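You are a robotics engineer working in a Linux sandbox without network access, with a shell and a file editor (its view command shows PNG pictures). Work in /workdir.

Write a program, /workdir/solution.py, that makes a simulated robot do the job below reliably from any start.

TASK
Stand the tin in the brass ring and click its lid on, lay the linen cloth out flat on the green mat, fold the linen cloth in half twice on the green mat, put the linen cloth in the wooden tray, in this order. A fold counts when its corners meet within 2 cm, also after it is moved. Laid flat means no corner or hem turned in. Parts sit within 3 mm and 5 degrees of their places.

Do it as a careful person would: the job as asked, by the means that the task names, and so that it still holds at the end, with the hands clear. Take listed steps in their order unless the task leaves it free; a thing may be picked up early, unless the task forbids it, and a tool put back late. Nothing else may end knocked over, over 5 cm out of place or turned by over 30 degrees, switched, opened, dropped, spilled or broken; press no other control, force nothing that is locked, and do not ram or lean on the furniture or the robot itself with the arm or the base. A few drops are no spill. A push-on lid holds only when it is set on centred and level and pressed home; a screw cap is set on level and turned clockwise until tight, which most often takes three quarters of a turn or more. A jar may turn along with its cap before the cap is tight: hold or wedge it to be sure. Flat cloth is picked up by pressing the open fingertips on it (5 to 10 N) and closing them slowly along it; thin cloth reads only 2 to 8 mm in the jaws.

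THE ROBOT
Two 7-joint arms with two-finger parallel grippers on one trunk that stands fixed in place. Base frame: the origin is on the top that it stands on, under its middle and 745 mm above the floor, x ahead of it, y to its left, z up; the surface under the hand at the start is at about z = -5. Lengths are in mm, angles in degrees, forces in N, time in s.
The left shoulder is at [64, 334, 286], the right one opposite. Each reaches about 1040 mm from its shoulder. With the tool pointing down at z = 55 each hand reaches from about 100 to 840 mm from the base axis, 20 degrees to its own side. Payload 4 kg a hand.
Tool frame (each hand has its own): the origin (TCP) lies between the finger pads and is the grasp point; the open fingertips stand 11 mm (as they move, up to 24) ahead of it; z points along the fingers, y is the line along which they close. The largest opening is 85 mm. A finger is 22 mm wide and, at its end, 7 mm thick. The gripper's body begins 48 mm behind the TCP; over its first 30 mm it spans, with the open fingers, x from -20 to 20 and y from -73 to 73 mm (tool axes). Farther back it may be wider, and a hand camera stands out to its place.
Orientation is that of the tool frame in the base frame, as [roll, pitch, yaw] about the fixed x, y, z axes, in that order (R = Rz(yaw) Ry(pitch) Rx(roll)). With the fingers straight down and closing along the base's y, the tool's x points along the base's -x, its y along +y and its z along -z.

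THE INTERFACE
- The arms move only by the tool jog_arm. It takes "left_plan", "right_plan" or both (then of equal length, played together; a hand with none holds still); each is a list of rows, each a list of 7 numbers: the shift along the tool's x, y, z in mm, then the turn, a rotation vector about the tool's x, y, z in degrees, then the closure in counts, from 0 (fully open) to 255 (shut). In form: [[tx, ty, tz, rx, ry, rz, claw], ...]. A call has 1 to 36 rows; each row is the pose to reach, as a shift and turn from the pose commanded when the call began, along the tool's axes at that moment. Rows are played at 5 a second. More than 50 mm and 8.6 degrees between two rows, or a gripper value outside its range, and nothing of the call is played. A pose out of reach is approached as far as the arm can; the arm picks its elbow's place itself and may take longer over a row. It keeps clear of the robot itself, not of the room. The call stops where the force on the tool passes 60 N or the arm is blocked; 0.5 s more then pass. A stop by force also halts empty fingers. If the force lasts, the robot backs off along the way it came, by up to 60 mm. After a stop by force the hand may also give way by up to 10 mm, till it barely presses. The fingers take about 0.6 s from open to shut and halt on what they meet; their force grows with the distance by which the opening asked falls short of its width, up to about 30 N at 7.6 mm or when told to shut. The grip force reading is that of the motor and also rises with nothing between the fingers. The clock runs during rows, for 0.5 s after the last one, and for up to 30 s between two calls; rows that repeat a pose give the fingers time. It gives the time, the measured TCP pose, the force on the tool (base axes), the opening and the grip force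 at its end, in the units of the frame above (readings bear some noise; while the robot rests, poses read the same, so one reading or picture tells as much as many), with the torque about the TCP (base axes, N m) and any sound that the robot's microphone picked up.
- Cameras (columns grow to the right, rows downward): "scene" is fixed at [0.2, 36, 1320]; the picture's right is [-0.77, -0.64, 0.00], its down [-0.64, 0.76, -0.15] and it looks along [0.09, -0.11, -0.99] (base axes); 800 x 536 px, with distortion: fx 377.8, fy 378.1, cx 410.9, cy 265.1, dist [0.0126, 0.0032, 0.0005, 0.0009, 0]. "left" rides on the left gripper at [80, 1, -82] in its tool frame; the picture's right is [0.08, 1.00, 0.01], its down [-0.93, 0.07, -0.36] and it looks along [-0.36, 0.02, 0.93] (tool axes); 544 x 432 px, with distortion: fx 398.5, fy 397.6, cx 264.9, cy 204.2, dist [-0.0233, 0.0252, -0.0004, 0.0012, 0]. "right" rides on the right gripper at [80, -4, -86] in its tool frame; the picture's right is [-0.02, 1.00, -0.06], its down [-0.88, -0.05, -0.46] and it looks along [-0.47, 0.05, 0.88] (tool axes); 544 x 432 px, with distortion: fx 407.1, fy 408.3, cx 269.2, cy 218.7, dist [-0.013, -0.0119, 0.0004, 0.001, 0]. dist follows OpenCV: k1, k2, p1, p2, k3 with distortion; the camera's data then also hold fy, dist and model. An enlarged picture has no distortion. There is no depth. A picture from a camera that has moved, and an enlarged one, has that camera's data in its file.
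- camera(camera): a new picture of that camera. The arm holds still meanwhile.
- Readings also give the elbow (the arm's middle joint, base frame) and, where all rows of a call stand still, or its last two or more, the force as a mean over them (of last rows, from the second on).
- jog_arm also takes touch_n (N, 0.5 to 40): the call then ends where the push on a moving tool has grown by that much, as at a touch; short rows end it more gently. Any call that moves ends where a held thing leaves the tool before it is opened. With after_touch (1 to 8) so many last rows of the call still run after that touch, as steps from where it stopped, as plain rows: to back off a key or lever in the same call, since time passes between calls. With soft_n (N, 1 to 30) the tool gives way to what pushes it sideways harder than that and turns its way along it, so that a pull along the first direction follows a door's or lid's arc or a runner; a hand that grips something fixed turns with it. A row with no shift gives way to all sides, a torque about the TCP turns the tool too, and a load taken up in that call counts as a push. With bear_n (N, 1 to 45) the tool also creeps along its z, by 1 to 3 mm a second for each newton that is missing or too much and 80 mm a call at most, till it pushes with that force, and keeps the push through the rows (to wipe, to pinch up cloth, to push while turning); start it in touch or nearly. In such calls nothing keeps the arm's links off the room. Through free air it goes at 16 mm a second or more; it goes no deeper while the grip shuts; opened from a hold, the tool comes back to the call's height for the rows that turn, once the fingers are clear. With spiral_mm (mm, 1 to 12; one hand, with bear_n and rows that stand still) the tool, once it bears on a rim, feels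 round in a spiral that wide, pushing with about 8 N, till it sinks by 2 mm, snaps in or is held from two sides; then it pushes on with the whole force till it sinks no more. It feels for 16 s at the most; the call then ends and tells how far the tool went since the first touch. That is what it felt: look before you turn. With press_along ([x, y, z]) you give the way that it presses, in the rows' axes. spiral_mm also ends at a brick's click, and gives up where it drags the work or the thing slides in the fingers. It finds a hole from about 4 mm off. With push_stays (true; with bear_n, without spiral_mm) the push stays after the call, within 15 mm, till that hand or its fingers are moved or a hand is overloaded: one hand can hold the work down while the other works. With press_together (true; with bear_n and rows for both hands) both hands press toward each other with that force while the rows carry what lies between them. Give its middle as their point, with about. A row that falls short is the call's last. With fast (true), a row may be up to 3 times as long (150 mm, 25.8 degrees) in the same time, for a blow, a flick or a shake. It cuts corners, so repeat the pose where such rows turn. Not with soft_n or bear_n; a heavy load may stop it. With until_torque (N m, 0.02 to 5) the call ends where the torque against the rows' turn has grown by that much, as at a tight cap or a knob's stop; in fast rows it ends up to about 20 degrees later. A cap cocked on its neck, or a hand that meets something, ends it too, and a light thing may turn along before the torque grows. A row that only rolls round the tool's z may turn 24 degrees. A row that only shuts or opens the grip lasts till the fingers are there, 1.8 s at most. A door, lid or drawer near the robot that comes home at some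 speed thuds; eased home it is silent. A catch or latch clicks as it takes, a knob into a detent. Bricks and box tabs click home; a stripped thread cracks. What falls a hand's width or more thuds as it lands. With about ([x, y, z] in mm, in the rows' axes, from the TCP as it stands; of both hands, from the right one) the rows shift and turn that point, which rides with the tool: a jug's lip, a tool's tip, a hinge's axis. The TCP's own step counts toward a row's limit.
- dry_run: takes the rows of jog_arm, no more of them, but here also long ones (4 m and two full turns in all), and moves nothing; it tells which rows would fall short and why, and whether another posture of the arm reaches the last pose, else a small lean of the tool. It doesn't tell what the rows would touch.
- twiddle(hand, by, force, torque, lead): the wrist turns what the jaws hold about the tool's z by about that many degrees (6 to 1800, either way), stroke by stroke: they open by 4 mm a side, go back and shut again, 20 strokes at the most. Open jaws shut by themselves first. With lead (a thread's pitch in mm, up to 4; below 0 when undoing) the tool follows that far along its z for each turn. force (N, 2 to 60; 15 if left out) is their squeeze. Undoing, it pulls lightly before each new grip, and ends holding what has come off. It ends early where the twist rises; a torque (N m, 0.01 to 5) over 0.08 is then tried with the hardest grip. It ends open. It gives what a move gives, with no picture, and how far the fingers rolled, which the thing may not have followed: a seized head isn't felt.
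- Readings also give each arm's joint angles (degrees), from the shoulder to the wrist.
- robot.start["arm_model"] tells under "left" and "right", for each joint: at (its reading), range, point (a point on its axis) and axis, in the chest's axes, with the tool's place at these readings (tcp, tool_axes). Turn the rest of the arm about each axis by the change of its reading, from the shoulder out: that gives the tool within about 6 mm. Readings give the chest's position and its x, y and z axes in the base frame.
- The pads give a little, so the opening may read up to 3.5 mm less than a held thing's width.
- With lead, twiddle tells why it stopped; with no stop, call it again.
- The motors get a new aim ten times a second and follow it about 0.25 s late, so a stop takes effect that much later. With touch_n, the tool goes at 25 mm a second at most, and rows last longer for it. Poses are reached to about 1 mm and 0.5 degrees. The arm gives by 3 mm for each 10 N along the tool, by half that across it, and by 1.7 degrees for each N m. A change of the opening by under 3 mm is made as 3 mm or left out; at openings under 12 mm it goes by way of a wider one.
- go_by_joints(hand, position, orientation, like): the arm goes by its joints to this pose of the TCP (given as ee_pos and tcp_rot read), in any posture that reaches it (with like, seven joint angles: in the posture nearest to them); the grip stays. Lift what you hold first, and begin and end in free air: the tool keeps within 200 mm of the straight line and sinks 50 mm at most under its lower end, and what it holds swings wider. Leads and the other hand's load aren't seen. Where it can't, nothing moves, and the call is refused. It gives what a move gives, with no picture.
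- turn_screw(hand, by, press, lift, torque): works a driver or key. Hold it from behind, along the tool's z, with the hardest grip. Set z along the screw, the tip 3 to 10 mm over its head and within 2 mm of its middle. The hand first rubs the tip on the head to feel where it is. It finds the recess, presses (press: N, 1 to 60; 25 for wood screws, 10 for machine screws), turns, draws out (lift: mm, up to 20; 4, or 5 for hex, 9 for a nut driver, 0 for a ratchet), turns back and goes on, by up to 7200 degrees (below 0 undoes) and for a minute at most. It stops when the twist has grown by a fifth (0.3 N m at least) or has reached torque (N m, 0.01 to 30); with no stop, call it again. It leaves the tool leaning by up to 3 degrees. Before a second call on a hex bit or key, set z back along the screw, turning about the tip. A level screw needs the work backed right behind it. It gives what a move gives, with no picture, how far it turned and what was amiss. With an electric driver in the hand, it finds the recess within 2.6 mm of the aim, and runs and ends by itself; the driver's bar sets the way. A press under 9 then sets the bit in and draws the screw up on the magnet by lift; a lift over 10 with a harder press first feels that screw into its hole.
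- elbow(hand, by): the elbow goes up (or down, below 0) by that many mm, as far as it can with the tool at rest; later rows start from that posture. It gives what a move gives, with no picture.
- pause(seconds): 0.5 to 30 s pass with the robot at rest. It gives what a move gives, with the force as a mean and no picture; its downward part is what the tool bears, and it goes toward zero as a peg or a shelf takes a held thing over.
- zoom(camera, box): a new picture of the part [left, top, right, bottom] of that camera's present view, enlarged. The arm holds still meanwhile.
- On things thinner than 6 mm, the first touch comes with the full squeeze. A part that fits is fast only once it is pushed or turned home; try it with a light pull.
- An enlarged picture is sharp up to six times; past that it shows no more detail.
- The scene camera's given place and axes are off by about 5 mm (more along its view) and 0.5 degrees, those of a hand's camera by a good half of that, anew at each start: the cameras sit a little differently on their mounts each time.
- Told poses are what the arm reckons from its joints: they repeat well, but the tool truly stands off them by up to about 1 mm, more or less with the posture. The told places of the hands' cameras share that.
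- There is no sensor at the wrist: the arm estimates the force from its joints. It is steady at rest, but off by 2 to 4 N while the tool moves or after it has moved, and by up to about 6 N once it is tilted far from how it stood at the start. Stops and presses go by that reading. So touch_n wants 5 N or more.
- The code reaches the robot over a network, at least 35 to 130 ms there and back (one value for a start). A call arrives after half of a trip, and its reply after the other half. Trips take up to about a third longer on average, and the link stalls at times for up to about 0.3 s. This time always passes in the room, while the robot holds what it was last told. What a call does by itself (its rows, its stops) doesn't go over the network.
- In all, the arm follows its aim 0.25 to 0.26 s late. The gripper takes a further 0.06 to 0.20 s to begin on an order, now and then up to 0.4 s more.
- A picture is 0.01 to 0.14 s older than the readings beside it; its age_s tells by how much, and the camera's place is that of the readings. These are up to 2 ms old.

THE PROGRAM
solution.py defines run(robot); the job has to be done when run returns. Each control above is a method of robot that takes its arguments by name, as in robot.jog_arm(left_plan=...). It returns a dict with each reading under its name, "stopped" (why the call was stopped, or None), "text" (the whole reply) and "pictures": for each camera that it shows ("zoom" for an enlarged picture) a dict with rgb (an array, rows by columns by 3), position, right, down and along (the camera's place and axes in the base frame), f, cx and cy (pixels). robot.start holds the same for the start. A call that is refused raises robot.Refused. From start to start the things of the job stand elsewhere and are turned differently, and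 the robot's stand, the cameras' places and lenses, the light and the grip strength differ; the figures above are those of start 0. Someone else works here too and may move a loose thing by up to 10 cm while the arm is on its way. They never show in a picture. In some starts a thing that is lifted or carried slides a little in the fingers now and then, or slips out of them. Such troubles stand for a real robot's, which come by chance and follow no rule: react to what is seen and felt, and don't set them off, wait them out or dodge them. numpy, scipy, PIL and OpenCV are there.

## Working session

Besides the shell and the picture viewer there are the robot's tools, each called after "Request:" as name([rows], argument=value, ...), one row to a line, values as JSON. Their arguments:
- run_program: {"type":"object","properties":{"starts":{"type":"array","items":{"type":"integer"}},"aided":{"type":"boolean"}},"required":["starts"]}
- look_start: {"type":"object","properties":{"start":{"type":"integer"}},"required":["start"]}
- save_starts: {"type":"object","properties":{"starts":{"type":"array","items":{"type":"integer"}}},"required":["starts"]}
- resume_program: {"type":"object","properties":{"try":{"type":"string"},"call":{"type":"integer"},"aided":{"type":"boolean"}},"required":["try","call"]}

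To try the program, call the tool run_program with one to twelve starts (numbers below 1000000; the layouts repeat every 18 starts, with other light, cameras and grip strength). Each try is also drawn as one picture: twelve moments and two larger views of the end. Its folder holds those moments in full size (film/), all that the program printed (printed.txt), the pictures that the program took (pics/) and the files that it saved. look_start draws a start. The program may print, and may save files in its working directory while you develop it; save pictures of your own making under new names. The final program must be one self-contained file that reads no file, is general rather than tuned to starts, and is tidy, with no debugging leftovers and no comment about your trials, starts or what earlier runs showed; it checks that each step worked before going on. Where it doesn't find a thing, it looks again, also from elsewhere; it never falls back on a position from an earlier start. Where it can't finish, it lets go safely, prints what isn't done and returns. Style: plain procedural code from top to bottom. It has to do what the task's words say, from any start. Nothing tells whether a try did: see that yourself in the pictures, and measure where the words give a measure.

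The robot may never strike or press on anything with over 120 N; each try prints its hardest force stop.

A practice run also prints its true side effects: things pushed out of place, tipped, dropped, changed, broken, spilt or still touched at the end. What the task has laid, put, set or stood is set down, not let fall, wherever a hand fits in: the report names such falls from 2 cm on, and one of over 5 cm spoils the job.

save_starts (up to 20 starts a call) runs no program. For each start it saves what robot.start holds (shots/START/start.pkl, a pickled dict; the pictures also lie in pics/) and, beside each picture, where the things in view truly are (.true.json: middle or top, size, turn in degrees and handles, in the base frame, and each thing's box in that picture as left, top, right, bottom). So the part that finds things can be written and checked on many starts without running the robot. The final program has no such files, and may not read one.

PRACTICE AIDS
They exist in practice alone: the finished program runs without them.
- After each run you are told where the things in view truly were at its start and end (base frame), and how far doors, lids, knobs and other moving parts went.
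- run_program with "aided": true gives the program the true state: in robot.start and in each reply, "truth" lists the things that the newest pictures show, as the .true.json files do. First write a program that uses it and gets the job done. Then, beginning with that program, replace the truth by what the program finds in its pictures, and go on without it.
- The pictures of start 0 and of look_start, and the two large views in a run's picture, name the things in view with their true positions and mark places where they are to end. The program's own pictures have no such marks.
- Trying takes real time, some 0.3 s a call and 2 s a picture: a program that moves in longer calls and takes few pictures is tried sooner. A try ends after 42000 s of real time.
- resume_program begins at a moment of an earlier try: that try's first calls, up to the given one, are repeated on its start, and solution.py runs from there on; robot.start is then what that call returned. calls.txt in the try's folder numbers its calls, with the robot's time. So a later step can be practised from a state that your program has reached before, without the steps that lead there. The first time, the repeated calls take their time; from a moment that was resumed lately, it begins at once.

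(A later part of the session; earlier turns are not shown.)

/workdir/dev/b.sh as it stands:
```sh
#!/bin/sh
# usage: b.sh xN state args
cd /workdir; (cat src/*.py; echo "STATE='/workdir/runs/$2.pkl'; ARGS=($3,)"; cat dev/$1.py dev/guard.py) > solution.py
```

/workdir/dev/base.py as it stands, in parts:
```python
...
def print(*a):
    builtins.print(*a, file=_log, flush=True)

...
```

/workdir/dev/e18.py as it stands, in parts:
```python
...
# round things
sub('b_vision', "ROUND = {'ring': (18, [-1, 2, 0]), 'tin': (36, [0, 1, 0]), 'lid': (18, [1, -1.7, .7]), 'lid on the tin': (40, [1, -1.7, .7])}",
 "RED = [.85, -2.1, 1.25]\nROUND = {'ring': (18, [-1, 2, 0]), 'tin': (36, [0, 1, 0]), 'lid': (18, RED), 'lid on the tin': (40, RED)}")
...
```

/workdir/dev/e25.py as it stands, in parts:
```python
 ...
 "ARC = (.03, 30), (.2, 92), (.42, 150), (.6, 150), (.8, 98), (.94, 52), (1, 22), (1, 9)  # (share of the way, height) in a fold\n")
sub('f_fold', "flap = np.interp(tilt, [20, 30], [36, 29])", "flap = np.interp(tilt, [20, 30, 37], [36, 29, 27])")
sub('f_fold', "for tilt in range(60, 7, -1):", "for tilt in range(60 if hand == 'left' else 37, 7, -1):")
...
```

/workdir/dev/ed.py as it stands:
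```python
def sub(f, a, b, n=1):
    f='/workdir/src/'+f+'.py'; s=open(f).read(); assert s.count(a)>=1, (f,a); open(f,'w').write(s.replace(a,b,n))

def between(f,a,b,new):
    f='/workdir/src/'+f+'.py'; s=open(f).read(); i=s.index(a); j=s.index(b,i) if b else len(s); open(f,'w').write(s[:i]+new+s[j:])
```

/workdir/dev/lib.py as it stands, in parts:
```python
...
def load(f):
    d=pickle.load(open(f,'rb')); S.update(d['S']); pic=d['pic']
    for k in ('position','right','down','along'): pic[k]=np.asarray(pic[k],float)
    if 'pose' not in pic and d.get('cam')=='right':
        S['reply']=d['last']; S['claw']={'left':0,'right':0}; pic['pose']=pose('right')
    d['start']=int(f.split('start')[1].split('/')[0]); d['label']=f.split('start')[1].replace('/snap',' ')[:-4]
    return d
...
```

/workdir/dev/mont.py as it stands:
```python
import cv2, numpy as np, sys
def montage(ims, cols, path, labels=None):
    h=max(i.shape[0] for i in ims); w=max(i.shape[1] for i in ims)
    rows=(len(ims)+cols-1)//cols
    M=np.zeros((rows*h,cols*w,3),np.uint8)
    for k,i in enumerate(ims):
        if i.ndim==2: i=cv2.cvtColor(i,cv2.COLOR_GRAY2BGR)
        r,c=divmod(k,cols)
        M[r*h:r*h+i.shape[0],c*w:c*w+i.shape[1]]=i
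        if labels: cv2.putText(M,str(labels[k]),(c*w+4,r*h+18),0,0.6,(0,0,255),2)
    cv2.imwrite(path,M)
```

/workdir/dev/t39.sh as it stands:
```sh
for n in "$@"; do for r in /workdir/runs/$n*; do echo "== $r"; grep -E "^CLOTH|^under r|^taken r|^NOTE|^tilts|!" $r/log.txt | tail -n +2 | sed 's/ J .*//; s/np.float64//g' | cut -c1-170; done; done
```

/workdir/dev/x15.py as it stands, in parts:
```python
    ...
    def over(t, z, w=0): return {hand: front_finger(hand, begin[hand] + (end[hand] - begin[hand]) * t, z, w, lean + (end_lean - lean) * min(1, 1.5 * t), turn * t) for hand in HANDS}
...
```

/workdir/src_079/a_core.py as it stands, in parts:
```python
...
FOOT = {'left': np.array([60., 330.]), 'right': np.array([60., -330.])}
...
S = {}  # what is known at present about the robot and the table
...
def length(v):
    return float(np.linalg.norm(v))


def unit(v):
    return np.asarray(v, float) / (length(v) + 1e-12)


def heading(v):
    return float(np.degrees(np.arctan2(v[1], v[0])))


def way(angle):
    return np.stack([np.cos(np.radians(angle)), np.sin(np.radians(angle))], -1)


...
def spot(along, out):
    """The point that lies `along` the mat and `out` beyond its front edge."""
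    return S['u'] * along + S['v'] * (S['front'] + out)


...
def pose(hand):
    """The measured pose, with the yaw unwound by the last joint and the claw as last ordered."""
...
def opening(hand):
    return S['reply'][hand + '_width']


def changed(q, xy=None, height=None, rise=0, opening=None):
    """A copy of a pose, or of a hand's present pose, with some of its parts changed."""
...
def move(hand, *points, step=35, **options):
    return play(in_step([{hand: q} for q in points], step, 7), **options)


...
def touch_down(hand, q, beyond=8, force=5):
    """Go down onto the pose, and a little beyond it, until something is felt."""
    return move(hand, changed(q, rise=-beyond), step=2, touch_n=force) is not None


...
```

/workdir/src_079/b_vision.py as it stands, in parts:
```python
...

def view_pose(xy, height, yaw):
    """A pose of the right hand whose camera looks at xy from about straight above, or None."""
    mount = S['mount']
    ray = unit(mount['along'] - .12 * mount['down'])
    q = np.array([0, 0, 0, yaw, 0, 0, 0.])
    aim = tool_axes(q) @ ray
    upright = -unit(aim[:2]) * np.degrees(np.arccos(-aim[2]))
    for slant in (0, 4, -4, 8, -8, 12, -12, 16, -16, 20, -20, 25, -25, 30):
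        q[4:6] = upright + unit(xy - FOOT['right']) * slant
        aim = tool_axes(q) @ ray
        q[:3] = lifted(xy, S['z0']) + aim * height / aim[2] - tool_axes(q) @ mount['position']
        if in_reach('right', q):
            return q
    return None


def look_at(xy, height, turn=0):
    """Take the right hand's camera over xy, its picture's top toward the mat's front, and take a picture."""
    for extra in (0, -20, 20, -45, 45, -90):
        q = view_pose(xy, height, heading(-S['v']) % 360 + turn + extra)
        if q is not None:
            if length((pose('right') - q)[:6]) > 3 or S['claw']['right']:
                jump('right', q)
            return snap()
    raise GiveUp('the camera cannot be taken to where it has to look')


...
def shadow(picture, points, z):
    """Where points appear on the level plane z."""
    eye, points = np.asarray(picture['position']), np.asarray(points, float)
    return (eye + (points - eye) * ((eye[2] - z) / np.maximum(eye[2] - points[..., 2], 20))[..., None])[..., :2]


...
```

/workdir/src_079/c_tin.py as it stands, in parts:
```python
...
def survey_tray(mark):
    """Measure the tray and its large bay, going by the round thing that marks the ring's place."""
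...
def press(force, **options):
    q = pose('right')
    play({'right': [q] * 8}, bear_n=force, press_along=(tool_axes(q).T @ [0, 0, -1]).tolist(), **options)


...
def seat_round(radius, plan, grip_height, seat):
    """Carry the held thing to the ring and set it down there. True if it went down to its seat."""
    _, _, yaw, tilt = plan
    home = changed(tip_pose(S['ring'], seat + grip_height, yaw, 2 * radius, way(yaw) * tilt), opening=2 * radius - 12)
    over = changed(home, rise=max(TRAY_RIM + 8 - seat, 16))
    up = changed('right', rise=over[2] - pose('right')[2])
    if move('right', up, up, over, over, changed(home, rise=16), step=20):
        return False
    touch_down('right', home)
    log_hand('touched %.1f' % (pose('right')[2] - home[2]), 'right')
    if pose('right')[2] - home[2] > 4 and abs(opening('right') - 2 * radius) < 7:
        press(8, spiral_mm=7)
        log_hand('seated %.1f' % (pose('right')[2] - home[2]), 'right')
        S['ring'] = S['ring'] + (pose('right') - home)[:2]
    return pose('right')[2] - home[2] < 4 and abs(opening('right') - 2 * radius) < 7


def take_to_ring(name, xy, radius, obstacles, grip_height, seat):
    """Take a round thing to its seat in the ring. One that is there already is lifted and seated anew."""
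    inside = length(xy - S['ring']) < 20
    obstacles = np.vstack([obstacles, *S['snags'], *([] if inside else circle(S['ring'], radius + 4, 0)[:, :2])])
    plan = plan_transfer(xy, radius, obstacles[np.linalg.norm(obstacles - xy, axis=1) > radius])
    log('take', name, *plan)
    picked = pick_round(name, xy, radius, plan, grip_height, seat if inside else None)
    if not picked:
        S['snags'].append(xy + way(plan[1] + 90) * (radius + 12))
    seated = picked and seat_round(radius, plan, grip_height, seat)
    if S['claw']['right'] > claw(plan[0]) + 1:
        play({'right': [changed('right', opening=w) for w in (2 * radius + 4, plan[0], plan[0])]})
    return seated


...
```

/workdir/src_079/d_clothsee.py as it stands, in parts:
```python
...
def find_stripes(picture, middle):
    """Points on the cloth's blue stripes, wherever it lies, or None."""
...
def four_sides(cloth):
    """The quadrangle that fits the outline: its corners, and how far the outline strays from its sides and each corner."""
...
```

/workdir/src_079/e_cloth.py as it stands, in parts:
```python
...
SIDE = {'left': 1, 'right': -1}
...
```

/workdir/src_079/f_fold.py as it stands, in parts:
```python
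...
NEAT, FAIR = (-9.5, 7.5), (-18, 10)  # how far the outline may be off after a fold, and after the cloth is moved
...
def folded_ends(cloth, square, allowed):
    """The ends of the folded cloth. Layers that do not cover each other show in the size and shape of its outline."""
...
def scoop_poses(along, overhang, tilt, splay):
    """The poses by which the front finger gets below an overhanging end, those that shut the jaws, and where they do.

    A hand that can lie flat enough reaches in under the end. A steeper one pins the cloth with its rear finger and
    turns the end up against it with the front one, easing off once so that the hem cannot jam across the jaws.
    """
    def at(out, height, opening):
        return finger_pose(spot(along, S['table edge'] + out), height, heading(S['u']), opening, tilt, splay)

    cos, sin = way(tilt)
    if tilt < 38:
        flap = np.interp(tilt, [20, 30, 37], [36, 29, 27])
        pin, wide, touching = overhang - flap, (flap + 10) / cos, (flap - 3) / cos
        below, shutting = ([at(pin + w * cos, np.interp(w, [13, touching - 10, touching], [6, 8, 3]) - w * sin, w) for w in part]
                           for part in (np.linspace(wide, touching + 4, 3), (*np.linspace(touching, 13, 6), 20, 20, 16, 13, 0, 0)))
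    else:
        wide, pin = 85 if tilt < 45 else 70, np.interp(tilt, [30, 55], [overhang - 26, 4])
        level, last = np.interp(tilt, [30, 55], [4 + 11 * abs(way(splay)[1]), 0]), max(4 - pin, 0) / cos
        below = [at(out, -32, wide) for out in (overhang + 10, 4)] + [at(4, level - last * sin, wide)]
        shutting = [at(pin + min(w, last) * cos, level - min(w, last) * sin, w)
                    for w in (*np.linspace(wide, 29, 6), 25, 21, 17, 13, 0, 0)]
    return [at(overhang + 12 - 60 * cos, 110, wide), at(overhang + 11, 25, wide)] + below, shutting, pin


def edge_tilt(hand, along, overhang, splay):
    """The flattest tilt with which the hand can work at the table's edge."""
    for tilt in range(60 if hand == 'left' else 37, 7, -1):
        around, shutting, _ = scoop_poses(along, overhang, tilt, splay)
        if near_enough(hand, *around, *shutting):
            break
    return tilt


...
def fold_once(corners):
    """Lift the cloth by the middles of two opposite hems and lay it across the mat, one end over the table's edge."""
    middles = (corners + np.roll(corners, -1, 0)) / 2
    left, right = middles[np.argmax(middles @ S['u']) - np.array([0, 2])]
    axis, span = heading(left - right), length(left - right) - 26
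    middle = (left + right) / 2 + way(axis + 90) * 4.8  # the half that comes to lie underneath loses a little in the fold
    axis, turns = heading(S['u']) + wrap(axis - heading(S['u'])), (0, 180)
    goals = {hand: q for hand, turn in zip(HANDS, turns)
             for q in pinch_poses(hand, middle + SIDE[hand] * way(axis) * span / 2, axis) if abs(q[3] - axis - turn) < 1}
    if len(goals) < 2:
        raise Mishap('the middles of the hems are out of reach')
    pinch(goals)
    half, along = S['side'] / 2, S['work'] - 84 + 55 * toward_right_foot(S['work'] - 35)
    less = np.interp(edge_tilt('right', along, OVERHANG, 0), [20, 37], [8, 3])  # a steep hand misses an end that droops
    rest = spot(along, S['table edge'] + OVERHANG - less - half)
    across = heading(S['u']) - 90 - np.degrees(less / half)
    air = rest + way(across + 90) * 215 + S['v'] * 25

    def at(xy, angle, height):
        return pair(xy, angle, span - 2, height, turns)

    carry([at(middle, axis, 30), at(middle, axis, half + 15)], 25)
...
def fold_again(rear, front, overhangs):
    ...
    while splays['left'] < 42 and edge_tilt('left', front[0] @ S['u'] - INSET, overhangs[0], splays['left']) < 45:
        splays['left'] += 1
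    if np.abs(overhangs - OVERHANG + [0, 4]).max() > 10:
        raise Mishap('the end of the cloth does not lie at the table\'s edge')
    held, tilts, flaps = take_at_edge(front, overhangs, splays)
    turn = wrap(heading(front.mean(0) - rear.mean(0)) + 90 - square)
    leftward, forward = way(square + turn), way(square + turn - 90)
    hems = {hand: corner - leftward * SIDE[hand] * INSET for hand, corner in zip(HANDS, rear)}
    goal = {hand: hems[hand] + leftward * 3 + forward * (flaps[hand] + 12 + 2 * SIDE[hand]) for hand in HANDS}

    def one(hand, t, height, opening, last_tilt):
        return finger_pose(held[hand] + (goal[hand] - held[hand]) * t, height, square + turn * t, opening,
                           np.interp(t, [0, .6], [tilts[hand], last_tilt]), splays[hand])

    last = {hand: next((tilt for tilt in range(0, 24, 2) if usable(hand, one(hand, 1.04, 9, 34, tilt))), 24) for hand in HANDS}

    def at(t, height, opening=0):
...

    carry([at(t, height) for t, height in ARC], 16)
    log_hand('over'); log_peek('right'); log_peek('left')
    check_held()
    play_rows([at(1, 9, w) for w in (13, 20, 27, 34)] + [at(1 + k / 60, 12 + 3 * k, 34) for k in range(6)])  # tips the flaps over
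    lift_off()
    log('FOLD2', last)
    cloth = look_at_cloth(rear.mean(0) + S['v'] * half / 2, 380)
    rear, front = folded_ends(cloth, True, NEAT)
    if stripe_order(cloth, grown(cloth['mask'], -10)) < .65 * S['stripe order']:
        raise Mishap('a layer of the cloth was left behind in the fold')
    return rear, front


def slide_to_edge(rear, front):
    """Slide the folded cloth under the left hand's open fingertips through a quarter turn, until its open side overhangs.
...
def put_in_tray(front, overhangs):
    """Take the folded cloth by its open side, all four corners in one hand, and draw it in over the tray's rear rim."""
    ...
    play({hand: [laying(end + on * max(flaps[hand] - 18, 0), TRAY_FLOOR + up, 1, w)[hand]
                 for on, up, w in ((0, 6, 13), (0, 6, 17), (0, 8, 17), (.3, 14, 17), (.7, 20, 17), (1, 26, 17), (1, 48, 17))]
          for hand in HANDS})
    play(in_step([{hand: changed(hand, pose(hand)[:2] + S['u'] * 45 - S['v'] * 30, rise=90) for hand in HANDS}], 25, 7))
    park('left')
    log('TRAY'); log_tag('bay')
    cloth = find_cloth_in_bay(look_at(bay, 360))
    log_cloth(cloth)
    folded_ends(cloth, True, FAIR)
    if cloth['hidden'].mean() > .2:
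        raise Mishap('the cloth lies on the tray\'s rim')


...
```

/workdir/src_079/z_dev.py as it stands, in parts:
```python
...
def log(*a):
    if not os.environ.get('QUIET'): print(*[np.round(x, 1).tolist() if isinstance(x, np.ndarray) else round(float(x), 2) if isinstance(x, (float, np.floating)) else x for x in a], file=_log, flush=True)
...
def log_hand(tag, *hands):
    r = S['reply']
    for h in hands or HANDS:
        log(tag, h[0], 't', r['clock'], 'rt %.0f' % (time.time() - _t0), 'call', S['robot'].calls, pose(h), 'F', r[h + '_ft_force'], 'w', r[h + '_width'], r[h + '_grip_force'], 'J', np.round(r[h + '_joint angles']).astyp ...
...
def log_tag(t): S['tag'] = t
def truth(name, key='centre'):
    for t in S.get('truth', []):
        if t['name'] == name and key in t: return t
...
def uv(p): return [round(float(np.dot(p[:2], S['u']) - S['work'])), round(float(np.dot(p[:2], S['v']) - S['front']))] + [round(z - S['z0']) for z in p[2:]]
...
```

Request:
resume_program(try="081_start185", call=205, aided=true)

```text
start 185: the program ran to its end; ended at 578 s after 19 calls; force stops 0; side effects: none; picture: runs/084_start185/film.png
truly, at the start (base frame, mm): wooden tray middle [606.0, -463.0, 4.0], turned 131.0 degrees; wax tin middle [588.0, -484.0, 12.0], turned 131.0 degrees; tin lid middle [543.0, -418.0, 4.0], turned 131.0 degrees; linen cloth middle [386.0, -656.0, 11.0], its own corners [[420.0, -635.0, -7.0], [411.0, -532.0, 19.0], [271.0, -677.0, -7.0], [414.0, -756.0, -7.0]], 27% lying open; green mat top [107.0, -165.0, -7.0], turned 130.0 degrees; wooden tray top [583.0, -436.0, -1.0], turned 131.0 degrees; letter i block middle [561.0, -643.0, 5.0], turned 159.0 degrees; wooden reglet middle [545.0, -733.0, 3.0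], turned 156.0 degrees
truly, at the end (base frame, mm): wooden tray middle [607.0, -463.0, 4.0], turned 131.0 degrees; wax tin middle [658.0, -550.0, 12.0], turned 131.0 degrees; tin lid middle [658.0, -550.0, 23.0], turned 130.0 degrees; linen cloth middle [290.0, -227.0, -1.0], its own corners [[180.0, -217.0, 7.0], [187.0, -201.0, -6.0], [188.0, -210.0, -7.0], [195.0, -229.0, 5.0]], 25% lying open; green mat top [107.0, -165.0, -7.0], turned 130.0 degrees; wooden tray top [583.0, -436.0, -1.0], turned 131.0 degrees
```

Request:
resume_program(try="081_start185", call=205, aided=true)

```text
start 185: the program ran to its end; ended at 575 s after 19 calls; force stops 0; side effects: none; picture: runs/085_start185/film.png
truly, at the start (base frame, mm): wooden tray middle [606.0, -463.0, 4.0], turned 131.0 degrees; wax tin middle [588.0, -484.0, 12.0], turned 131.0 degrees; tin lid middle [543.0, -418.0, 4.0], turned 131.0 degrees; linen cloth middle [386.0, -656.0, 11.0], its own corners [[420.0, -635.0, -7.0], [411.0, -532.0, 19.0], [271.0, -677.0, -7.0], [414.0, -756.0, -7.0]], 27% lying open; green mat top [107.0, -165.0, -7.0], turned 130.0 degrees; wooden tray top [583.0, -436.0, -1.0], turned 131.0 degrees; letter i block middle [561.0, -643.0, 5.0], turned 159.0 degrees; wooden reglet middle [545.0, -733.0, 3.0], turned 156.0 degrees
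truly, at the end (base frame, mm): wooden tray middle [607.0, -463.0, 4.0], turned 131.0 degrees; wax tin middle [658.0, -550.0, 12.0], turned 131.0 degrees; tin lid middle [658.0, -550.0, 23.0], turned 130.0 degrees; linen cloth middle [298.0, -223.0, -1.0], its own corners [[183.0, -206.0, -7.0], [198.0, -188.0, -6.0], [199.0, -197.0, -7.0], [197.0, -219.0, 0.0]], 26% lying open; green mat top [107.0, -165.0, -7.0], turned 130.0 degrees; wooden tray top [583.0, -436.0, -1.0], turned 131.0 degrees
```

```bash
cd /workdir; sh dev/t39.sh 082 083 084 085
```

```text
== /workdir/runs/082_start185
CLOTH 0.48 top 18 [[63, 31, 3], [65, -299, 17], [59, -302, 2], [45, 32, 1]]
NOTE excess [-7.0, 3.0] wavy 4 blunt 3 gap 18
tilts {'left': 66, 'right': 26} {'left': (14.0), 'right': (0.0)}
under r t 543.7 rt 14 call 5 [529.3, -106.3, 8.2, 130.1, -20.0, -16.8, 146.9] F [-0.8, -0.5, -3.0] w 36.5 0.1
CLOTH 0.48 top 17 [[61, 29, 13], [66, -298, 17], [59, -302, 2], [41, 32, 9]]
CLOTH 0.48 top 17 [[60, 33, 8], [66, -298, 17], [59, -302, 2], [40, 33, 8]]
taken r t 550.8 rt 31 call 9 [518.4, -116.7, 20.1, 129.8, -19.9, -16.6, 255.0] F [-0.1, 0.4, -1.8] w 3.4 9.8
CLOTH 0.47 top 25 [[60, 33, 8], [64, -294, 16], [57, -298, 2], [40, 33, 8]]
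CLOTH 0.25 top 31 [[60, -277, 27], [66, -294, 1], [58, -297, 0], [41, -277, 29]]
CLOTH 0.26 top 23 [[63, -296, 1], [67, -294, 1], [58, -297, 1], [44, -296, 9]]
NOTE excess [2.0, -1.0, 1.0, 7.0] wavy 3 blunt 5 gap 24
== /workdir/runs/083_start185
CLOTH 0.48 top 18 [[63, 31, 3], [65, -299, 17], [59, -302, 2], [45, 32, 1]]
NOTE excess [-7.0, 3.0] wavy 4 blunt 3 gap 18
tilts {'left': 66, 'right': 20} {'left': (14.0), 'right': (0.0)}
under r t 543.6 rt 13 call 5 [526.5, -110.5, 9.8, 129.9, -15.5, -12.8, 137.6] F [-1.1, -1.3, -3.4] w 40.3 0.1
CLOTH 0.48 top 18 [[60, 28, 13], [66, -298, 17], [59, -302, 2], [42, 31, 10]]
CLOTH 0.48 top 18 [[60, 32, 8], [66, -298, 17], [59, -302, 2], [40, 33, 8]]
taken r t 550.2 rt 26 call 9 [513.4, -120.5, 21.2, 130.0, -15.2, -12.7, 255.0] F [-0.6, 1.2, -2.2] w 4.2 6.7
CLOTH 0.46 top 27 [[60, 32, 8], [64, -294, 16], [58, -299, 2], [40, 33, 8]]
CLOTH 0.23 top 34 [[62, -277, 26], [65, -290, 4], [59, -295, 1], [42, -277, 28]]
CLOTH 0.25 top 30 [[66, -297, 0], [66, -290, 0], [59, -295, 0], [46, -297, 7]]
NOTE excess [5.0, -1.0, -5.0, 7.0] wavy 3 blunt 5 gap 23
== /workdir/runs/084_start185
CLOTH 0.48 top 18 [[63, 31, 3], [65, -299, 17], [59, -302, 2], [45, 32, 1]]
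NOTE excess [-7.0, 3.0] wavy 4 blunt 3 gap 18
tilts {'left': 66, 'right': 37} {'left': (14.0), 'right': (0.0)}
under r t 543.3 rt 15 call 5 [531.6, -105.6, -0.6, 130.0, -28.6, -24.0, 126.6] F [1.6, 0.6, -2.9] w 43.3 0.0
CLOTH 0.48 top 18 [[61, 29, 12], [65, -299, 17], [59, -302, 2], [41, 32, 9]]
CLOTH 0.48 top 17 [[60, 32, 8], [66, -298, 17], [60, -302, 2], [40, 34, 9]]
taken r t 550.1 rt 32 call 9 [529.5, -107.5, 13.3, 130.2, -25.7, -22.0, 255.0] F [14.4, 11.3, -6.0] w 6.1 23.4
CLOTH 0.48 top 20 [[60, 33, 8], [61, -291, 17], [55, -294, 2], [40, 34, 9]]
CLOTH 0.23 top 53 [[60, -276, 27], [67, -297, 2], [60, -303, 0], [40, -276, 30]]
CLOTH 0.25 top 28 [[59, -318, 14], [67, -302, 1], [60, -307, 0], [41, -314, 12]]
NOTE excess [3.0, -5.0, 2.0, 7.0] wavy 14 blunt 12 gap 31
== /workdir/runs/085_start185
CLOTH 0.48 top 18 [[63, 31, 3], [65, -299, 17], [59, -302, 2], [45, 32, 1]]
NOTE excess [-7.0, 3.0] wavy 4 blunt 3 gap 18
tilts {'left': 66, 'right': 37} {'left': (14.0), 'right': (0.0)}
under r t 543.5 rt 13 call 5 [534.6, -103.0, 1.9, 129.5, -28.3, -23.7, 152.8] F [0.0, 2.0, -0.3] w 34.6 1.3
CLOTH 0.49 top 17 [[61, 30, 15], [65, -295, 17], [60, -300, 2], [42, 33, 11]]
CLOTH 0.49 top 17 [[60, 34, 10], [66, -296, 17], [60, -300, 2], [41, 34, 10]]
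taken r t 549.8 rt 31 call 9 [529.8, -106.8, 12.0, 130.2, -27.2, -23.3, 255.0] F [12.7, 9.2, -9.4] w 6.5 16.3
CLOTH 0.48 top 19 [[60, 34, 10], [61, -291, 17], [55, -294, 2], [41, 34, 10]]
CLOTH 0.23 top 41 [[59, -278, 31], [67, -288, 0], [59, -293, 0], [40, -277, 33]]
CLOTH 0.26 top 29 [[66, -309, 0], [70, -286, 1], [63, -291, 0], [47, -306, 7]]
NOTE excess [12.0, -4.0, -1.0, 7.0] wavy 7 blunt 8 gap 32
```

```bash
cd /workdir/dev && cat pk.py; grep -h "^calibration" ../runs/079*/log.txt | cut -c1-70; python3 pk.py '079*' left 320 5 over
```

```text
# pk.py runs cam W cols [tags]: peeks under/taken/over for every edge grip
import glob,sys,re,cv2,os
from mont import montage
ims=[]
for r in sum([sorted(glob.glob(f'/workdir/runs/{p}')) for p in sys.argv[1].split(',')],[]):
    L=open(r+'/log.txt').read().split('\n'); tags=sys.argv[5].split(',') if len(sys.argv)>5 else ['under','taken']
    names=sorted([f for f in os.listdir(r+'/pics') if f.endswith('png') and not f.startswith('000')],key=lambda f:int(f.split('_')[0]))
    lefts=[k for k,f in enumerate(names) if f.endswith('left.png')]; j=-1
    for i,l in enumerate(L):
        if l.startswith('tilts'): tl=re.findall(r"': (\d+)",l)[:2]
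        if l.startswith(('under l','taken l','over l','in tray l')): j+=1
        w=l.replace('in tray','tray').split()
        if w[:1] and w[0] in tags and w[1]==sys.argv[2][0]:
            f=names[lefts[j]-(sys.argv[2]=='right')]
            im=cv2.imread(f'{r}/pics/{f}'); W=int(sys.argv[3]); im=cv2.resize(im,(W,W*432//544),interpolation=cv2.INTER_AREA)
            cv2.putText(im,r[-3:]+' '+w[0]+' %s w %s'%(tl,re.search(r' w (\S+)',l)[1]),(2,12),0,.45,(0,0,255),1); ims.append(im)
montage(ims,int(sys.argv[4]),'/workdir/out/m1.png')
calibration 7 [-1.61, -0.82, 0.45, 0.08, -0.04, 0.05] [741.6, -369.8, 
calibration 7 [-0.8, -0.97, -1.65, -0.21, -0.01, -0.01] [678.8, -433.4
calibration 7 [2.45, -3.07, -0.58, 0.08, -0.09, -0.09] [764.9, -233.2,
calibration 9 [0.93, 0.16, -2.17, 0.02, -0.14, 0.37] [656.7, -550.4, 1
calibration 8 [5.24, -1.5, -2.67, -0.28, -0.01, -0.05] [810.0, -369.4,
calibration 9 [-2.86, -1.03, 0.63, -0.16, 0.09, -0.23] [638.8, -428.0,
calibration 9 [4.02, -1.07, -1.34, 0.13, 0.17, 0.05] [591.0, -560.4, 1
calibration 9 [2.7, -1.24, -2.18, -0.15, -0.11, 0.04] [532.3, -519.1, 
calibration 9 [2.54, -1.07, -0.9, -0.19, -0.09, -0.08] [584.7, -544.3,
calibration 9 [2.28, -0.53, -2.23, -0.19, 0.16, -0.04] [571.4, -557.1,
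calibration 9 [0.63, 0.11, -2.36, -0.38, -0.03, 0.11] [760.3, -362.4, 
calibration 9 [3.32, -4.21, -3.44, 0.18, -0.06, -0.01] [552.2, -443.3,
```

View /workdir/out/m1.png

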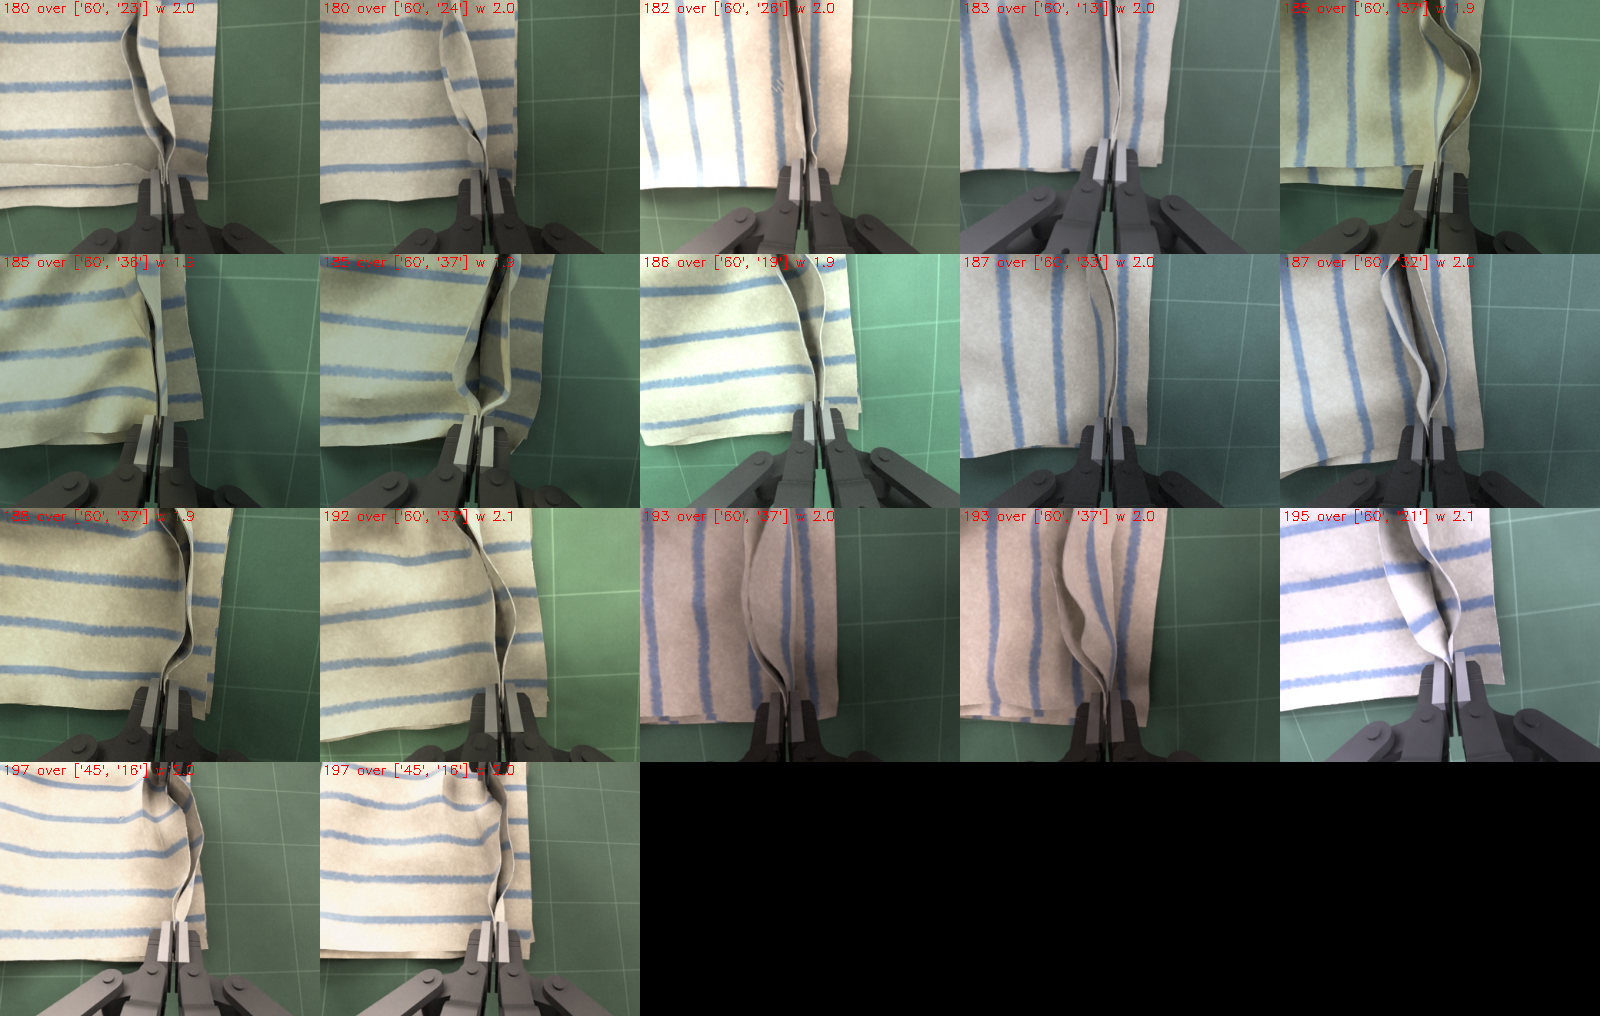

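```bash
cd /workdir/dev && cat > e27.py <<'E'
from ed import sub, between
sub('f_fold', "60 if hand == 'left' else 37", "66 if hand == 'left' else 26")
sub('f_fold', "np.interp(tilt, [20, 30, 37], [36, 29, 27])", "np.interp(tilt, [20, 30], [36, 29])")
sub('f_fold', "[20, 37], [8, 3])", "[20, 26], [8, 6])")
sub('f_fold', "way(axis + 90) * 4.8", "way(axis + 90) * 3.5")
sub('f_fold', "(flaps[hand] + 12 + 2 * SIDE[hand])", "(flaps[hand] + 11 + 1.5 * SIDE[hand])")
between('c_tin', "    up = changed('right', rise=over[2] - pose('right')[2])", "def take_to_ring", '''    up, width = changed('right', rise=over[2] - pose('right')[2]), opening('right')
    if move('right', up, step=10) or move('right', over, changed(home, rise=16), step=5, touch_n=15):
        return False
    touch_down('right', home)
    log_hand('touched %.1f' % (pose('right')[2] - home[2]), 'right')
    if 4 < pose('right')[2] - home[2] < 16 and opening('right') > width - 3:
        press(8, spiral_mm=7)
        log_hand('seated %.1f' % (pose('right')[2] - home[2]), 'right')
        S['ring'] = S['ring'] + (pose('right') - home)[:2]
    return pose('right')[2] - home[2] < 4 and opening('right') > width - 3


''')
sub('b_vision', '''def view_pose(xy, height, yaw):
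    """A pose of the right hand whose camera looks at xy from about straight above, or None."""''', '''def view_pose(xy, height, yaw, lean):
    """A pose of the right hand whose camera looks at xy from above, with about this lean, or None."""''')
sub('b_vision', "q[4:6] = upright + unit(xy - FOOT['right']) * slant", "q[4:6] = upright + lean + unit(xy - FOOT['right']) * slant")
sub('b_vision', "def look_at(xy, height, turn=0):", "def look_at(xy, height, turn=0, lean=(0, 0)):")
sub('b_vision', "heading(-S['v']) % 360 + turn + extra)", "heading(-S['v']) % 360 + turn + extra, lean)")
sub('f_fold', '''    rear, front = folded_ends(cloth, True, NEAT)
    if stripe''', '''    log_corner(cloth, S['u'] - S['v'], 'two')
    rear, front = folded_ends(cloth, True, NEAT)
    if stripe''')
sub('f_fold', '''    folded_ends(cloth, True, FAIR)
''', '''    log_corner(cloth, S['u'] + S['v'], 'tray')
    folded_ends(cloth, True, FAIR)
''')
open('/workdir/src/z_dev.py','a').write('''def log_corner(cloth, out, tag):
    if cloth is None: return
    c = four_sides(cloth)[0]; xy = c[np.argmax(c @ out)]; d = unit(xy - c.mean(0))
    for name, h, lean in (('above', 230, 0), ('inside', 190, 40), ('outside', 230, -22)):
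        log_tag(tag + name)
        try: look_at(xy - d * 20, h, 0, d * lean)
        except GiveUp: log('no view', name)
''')
E
python3 e27.py; cd ..; sed -n '/^TRAY/,$p' runs/079_start192/log.txt | cut -c1-150; python3 - <<'E'
import re
L=open('/workdir/runs/079_start192/log.txt').read().split('TRAY')[1]
n=re.findall(r'snap (\d+)',L); print(n)
import os; os.system("cd /workdir/dev; python3 raw2.py '079_start192:%s' 3 520"%','.join(n))
E
```

```text
TRAY
  snap 43 bay call 404 t 997.6
CLOTH 0.25 top 33 [[-234, -41, 11], [-244, -45, 12], [-234, -46, 7], [-237, -40, 11]]
   seen [161.0, 162.0, 163.0, 164.0] skew 17 8 wavy 8.5 blunt 5.1 hidden 0 [[-230, -39], [-236, -203], [-398, -214], [-402, -49]]
NOTE excess [-3.0, -4.0, -2.0, 7.0] wavy 8 blunt 5 gap 10
MISHAP the folded cloth's corners do not meet
put down l t 997.6 rt 1418 call 404 [449.9, 400.2, 230.1, 128.7, -0.1, -0.1, 0.0] F [0.0, -1.1, -1.1] w 85.2 0.0 J [-10, 17, 0, 102, 0, 62, 62]
put down r t 997.6 rt 1418 call 404 [482.4, -449.4, 250.6, 217.0, 13.5, 8.5, 0.0] F [-0.2, -0.4, -0.6] w 85.2 0.0 J [-26, 15, -1, 102, -16, 55, 71]
  snap 44 cloth call 406 t 1001.4
CLOTH 0.25 top 33 [[-234, -41, 11], [-244, -45, 12], [-234, -46, 7], [-237, -40, 11]]
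  snap 45 heap call 408 t 1006.2
  snap 46 heap call 410 t 1012.9
  snap 47 heap call 412 t 1017.1
  snap 48 heap call 414 t 1020.4
GiveUp: the cloth was not found
put down l t 1020.4 rt 1434 call 414 [449.9, 400.2, 230.1, 128.7, -0.1, -0.1, 0.0] F [0.1, -1.1, -1.1] w 85.2 0.0 J [-10, 17, 0, 102, 0, 62, 62]
put down r t 1020.4 rt 1434 call 414 [363.2, -692.8, 388.7, 187.1, 16.0, 0.5, 0.0] F [-0.9, -1.1, 0.4] w 85.2 0.0 J [-58, 15, 2, 76, -15, 82, 68]
END l t 1020.4 rt 1434 call 414 [449.9, 400.2, 230.1, 128.7, -0.1, -0.1, 0.0] F [0.1, -1.1, -1.1] w 85.2 0.0 J [-10, 17, 0, 102, 0, 62, 62]
END r t 1020.4 rt 1434 call 414 [363.2, -692.8, 388.7, 187.1, 16.0, 0.5, 0.0] F [-0.9, -1.1, 0.4] w 85.2 0.0 J [-58, 15, 2, 76, -15, 82, 68]
['43', '44', '45', '46', '47', '48']
```

View /workdir/out/m1.png

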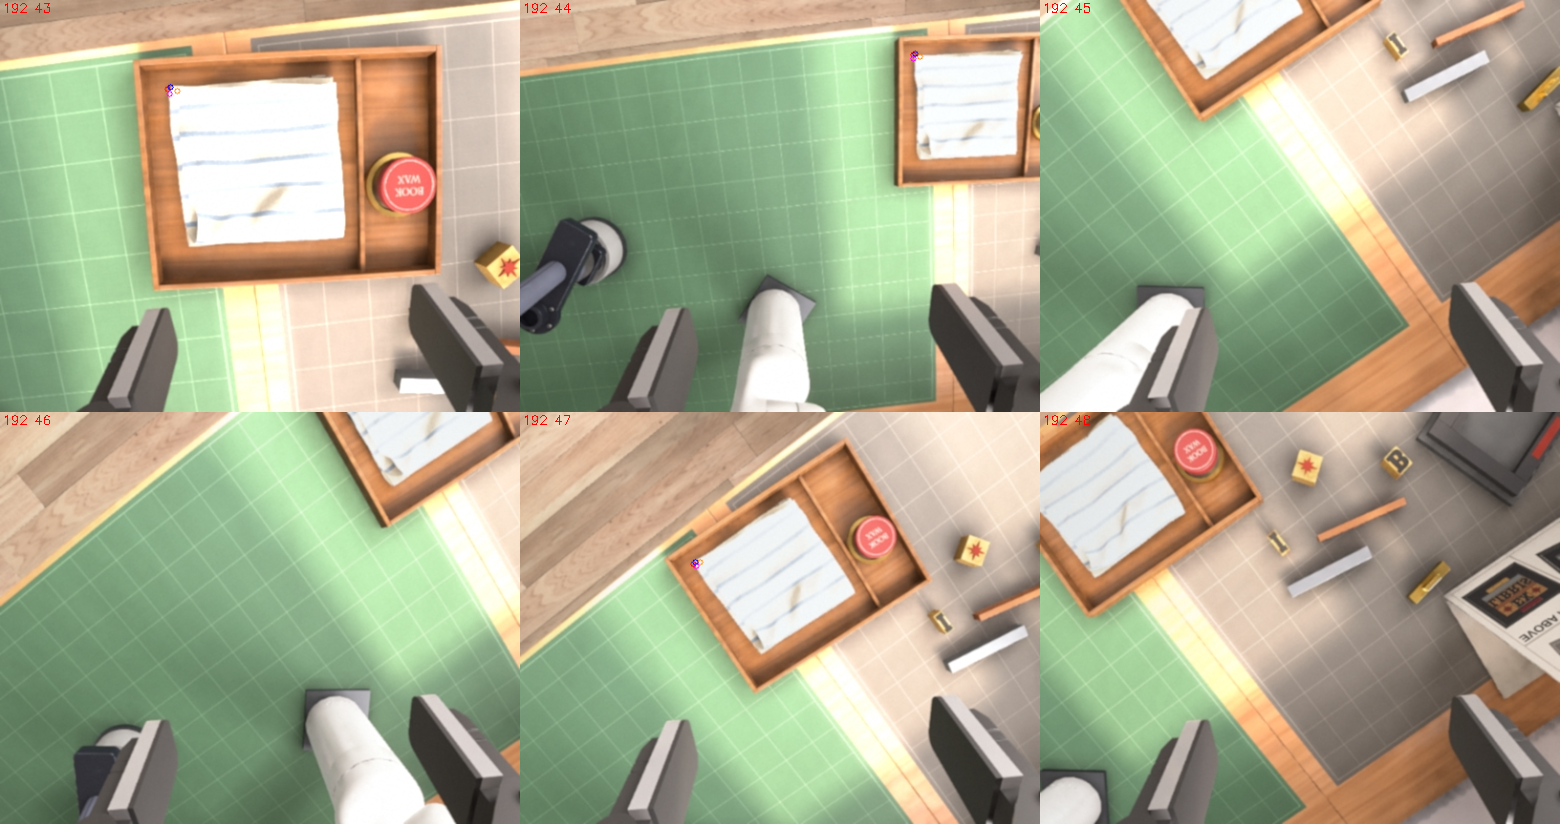

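```bash
cd /workdir/dev && cat > e28.py <<'E'
from ed import sub, between
sub('d_clothsee', 'def find_stripes(picture, middle):', 'def find_stripes(picture, middle, contrast):')
sub('d_clothsee', '(thin > .04) & (dark > .04)', '(np.minimum(thin, dark) > contrast)')
sub('e_cloth', '''    for place in (spot(S['end'], -380), spot(S['work'], -200), S['bay'][0], spot(S['end'] - 200, -380)):
        points = find_stripes(look_at(place, 500, -30), place)
        if points is not None and length(points.mean(0) - place) > 110:
            points = find_stripes(look_at(points.mean(0), 500, -30), points.mean(0))
''', '''    places = spot(S['end'], -380), spot(S['work'], -200), S['bay'][0], spot(S['end'] - 200, -380)
    for (height, contrast), place in product(((500, .04), (380, .02)), places):
        points = find_stripes(look_at(place, height, -30), place, contrast)
        if points is not None and length(points.mean(0) - place) > 110:
            points = find_stripes(look_at(points.mean(0), height, -30), points.mean(0), contrast)
''')
E
python3 e28.py; cat > t40.py <<'E'
import os; os.environ['QUIET']='1'
from lib import *
import re
for r in sorted(glob.glob('/workdir/runs/07[89]_*')):
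    L=open(r+'/log.txt').read()
    for n,tag in re.findall(r'snap (\d+) (heap|bay)',L):
        d=load(f'{r}/snap{int(n):02d}.pkl'); T=truth('linen cloth'); pic=d['pic']
        mid=shadow(pic,pic['position']+pic['along']*100,S['z0']); out=[]
        for c in (.04,.02):
            p=find_stripes(pic,mid,c); out.append(None if p is None else (len(p), round(length(p.mean(0)-T['centre'][:2])) if T else uv(p.mean(0)), round(np.linalg.norm(p-p.mean(0),axis=1).max())))
        print(d['label'],tag,out)
E
python3 t40.py
```

```text
145 23 heap [(4324, 43, 146), (5453, 39, 157)]
145 24 heap [(4034, 51, 153), (5168, 45, 163)]
145 86 bay [(3829, 4, 105), (5507, 4, 108)]
148 27 heap [(3791, 28, 121), (4867, 26, 142)]
148 46 bay [(5367, 10, 121), (6430, 8, 119)]
162 23 heap [(5549, 22, 132), (6784, 22, 133)]
162 74 bay [(5931, 6, 106), (6723, 6, 106)]
165 23 heap [(4855, 30, 141), (5983, 29, 140)]
165 48 heap [None, None]
165 49 heap [None, None]
165 50 heap [None, (233, 186, 35)]
165 51 heap [None, None]
167 23 heap [(2981, 21, 121), (4157, 23, 119)]
167 103 bay [(6274, 4, 106), (7094, 4, 113)]
168 23 heap [(5178, 36, 172), (6698, 33, 172)]
168 24 heap [(5670, 36, 174), (7147, 33, 173)]
168 79 bay [(5737, 3, 104), (6826, 3, 104)]
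170 23 heap [(5288, 33, 138), (6864, 31, 138)]
170 25 heap [(5964, 29, 140), (7646, 26, 141)]
170 27 heap [(5850, 26, 139), (7476, 26, 141)]
172 25 heap [(3394, 21, 131), (4814, 20, 134)]
172 83 bay [(4363, 7, 117), (5423, 7, 121)]
174 23 heap [(2774, 9, 131), (4172, 10, 136)]
174 24 heap [(2592, 10, 119), (3843, 9, 131)]
174 38 bay [(5600, 3, 105), (6691, 3, 105)]
175 23 heap [(4480, 32, 130), (5542, 29, 129)]
177 23 heap [(2469, 35, 130), (3471, 32, 128)]
177 67 bay [(5213, 3, 104), (6244, 3, 113)]
179 23 heap [(4842, 37, 154), (5793, 35, 154)]
179 41 bay [(6487, 6, 119), (7413, 6, 119)]
179 43 heap [(157, 497, 22), (203, 496, 23)]
179 44 heap [None, None]
179 45 heap [(1416, 53, 69), (1777, 53, 77)]
179 46 heap [(5331, 13, 117), (6825, 8, 120)]
179 61 bay [(5933, 3, 107), (6914, 2, 112)]
180 27 heap [(4173, 30, 129), (5506, 29, 131)]
180 56 bay [(5877, 7, 112), (6705, 6, 112)]
180 58 heap [(267, 72, 85), (336, 71, 82)]
180 59 heap [(4695, 8, 123), (5899, 7, 123)]
180 76 bay [(6405, 2, 113), (7318, 1, 113)]
182 27 heap [(3886, 30, 125), (4908, 26, 125)]
182 29 heap [(3814, 30, 131), (4888, 26, 131)]
182 55 bay [(5480, 6, 108), (6435, 5, 107)]
183 27 heap [(4620, 31, 140), (5960, 31, 141)]
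183 46 bay [(5726, 10, 117), (6643, 10, 120)]
185 23 heap [(4537, 31, 132), (5545, 29, 132)]
186 23 heap [(2655, 17, 149), (3998, 19, 151)]
186 43 bay [(4413, 1, 111), (5376, 1, 110)]
187 23 heap [(5273, 34, 131), (6576, 32, 132)]
188 23 heap [(3994, 47, 150), (5122, 43, 147)]
188 59 bay [(3736, 10, 99), (5100, 5, 107)]
192 23 heap [(2213, 60, 133), (3687, 41, 146)]
192 24 heap [(2254, 72, 135), (3507, 49, 166)]
192 43 bay [(2184, 4, 103), (3130, 4, 104)]
192 45 heap [None, (224, 59, 63)]
192 46 heap [None, (540, 62, 65)]
192 47 heap [None, (2176, 5, 101)]
192 48 heap [None, (1684, 8, 101)]
193 23 heap [(3417, 38, 131), (4750, 33, 130)]
193 24 heap [(2126, 60, 121), (3273, 43, 138)]
195 23 heap [(3873, 29, 127), (4716, 27, 126)]
195 46 bay [(5394, 5, 99), (6477, 6, 99)]
197 23 heap [(4287, 34, 152), (5392, 31, 154)]
197 48 bay [(5011, 5, 119), (6119, 4, 119)]
```

```bash
cd /workdir/dev && cat > e29.py <<'E'
from ed import sub, between
sub('e_cloth', '''        if points is not None:
            break''', '''        if points is not None and len(points) > 700:
            break''')
E
python3 e29.py; cat >> x28.py <<'E'
    if V.get('all'):
        front, overhangs = slide_to_edge(*ends); survey_tray('lid on the tin'); put_in_tray(front, overhangs)
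E
cat > variants.txt <<'E'
[dict(s='079_start185/snap31', all=1, r=[("(-9.5, 7.5), (-18, 10)","(-30,30),(-30,30)")]),
]
E
sh b.sh x28 x 86
```

```text
(no output)
```

Request:
resume_program(try="085_start185", call=205, aided=true)

```text
start 185: the program ran to its end; ended at 703 s after 67 calls; force stops 0; side effects: none; picture: runs/086_start185/film.png
truly, at the start (base frame, mm): wooden tray middle [606.0, -463.0, 4.0], turned 131.0 degrees; wax tin middle [588.0, -484.0, 12.0], turned 131.0 degrees; tin lid middle [543.0, -418.0, 4.0], turned 131.0 degrees; linen cloth middle [386.0, -656.0, 11.0], its own corners [[420.0, -635.0, -7.0], [411.0, -532.0, 19.0], [271.0, -677.0, -7.0], [414.0, -756.0, -7.0]], 27% lying open; green mat top [107.0, -165.0, -7.0], turned 130.0 degrees; wooden tray top [583.0, -436.0, -1.0], turned 131.0 degrees; letter i block middle [561.0, -643.0, 5.0], turned 159.0 degrees; wooden reglet middle [545.0, -733.0, 3.0], turned 156.0 degrees
truly, at the end (base frame, mm): wooden tray middle [607.0, -463.0, 4.0], turned 131.0 degrees; wax tin middle [658.0, -550.0, 12.0], turned 131.0 degrees; tin lid middle [658.0, -550.0, 23.0], turned 130.0 degrees; linen cloth middle [597.0, -430.0, 3.0], its own corners [[594.0, -315.0, -1.0], [607.0, -317.0, -1.0], [601.0, -321.0, -1.0], [586.0, -328.0, 5.0]], 25% lying open; green mat top [107.0, -165.0, -7.0], turned 130.0 degrees; wooden tray top [583.0, -436.0, -1.0], turned 131.0 degrees; star block middle [664.0, -702.0, 5.0], turned 172.0 degrees
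```

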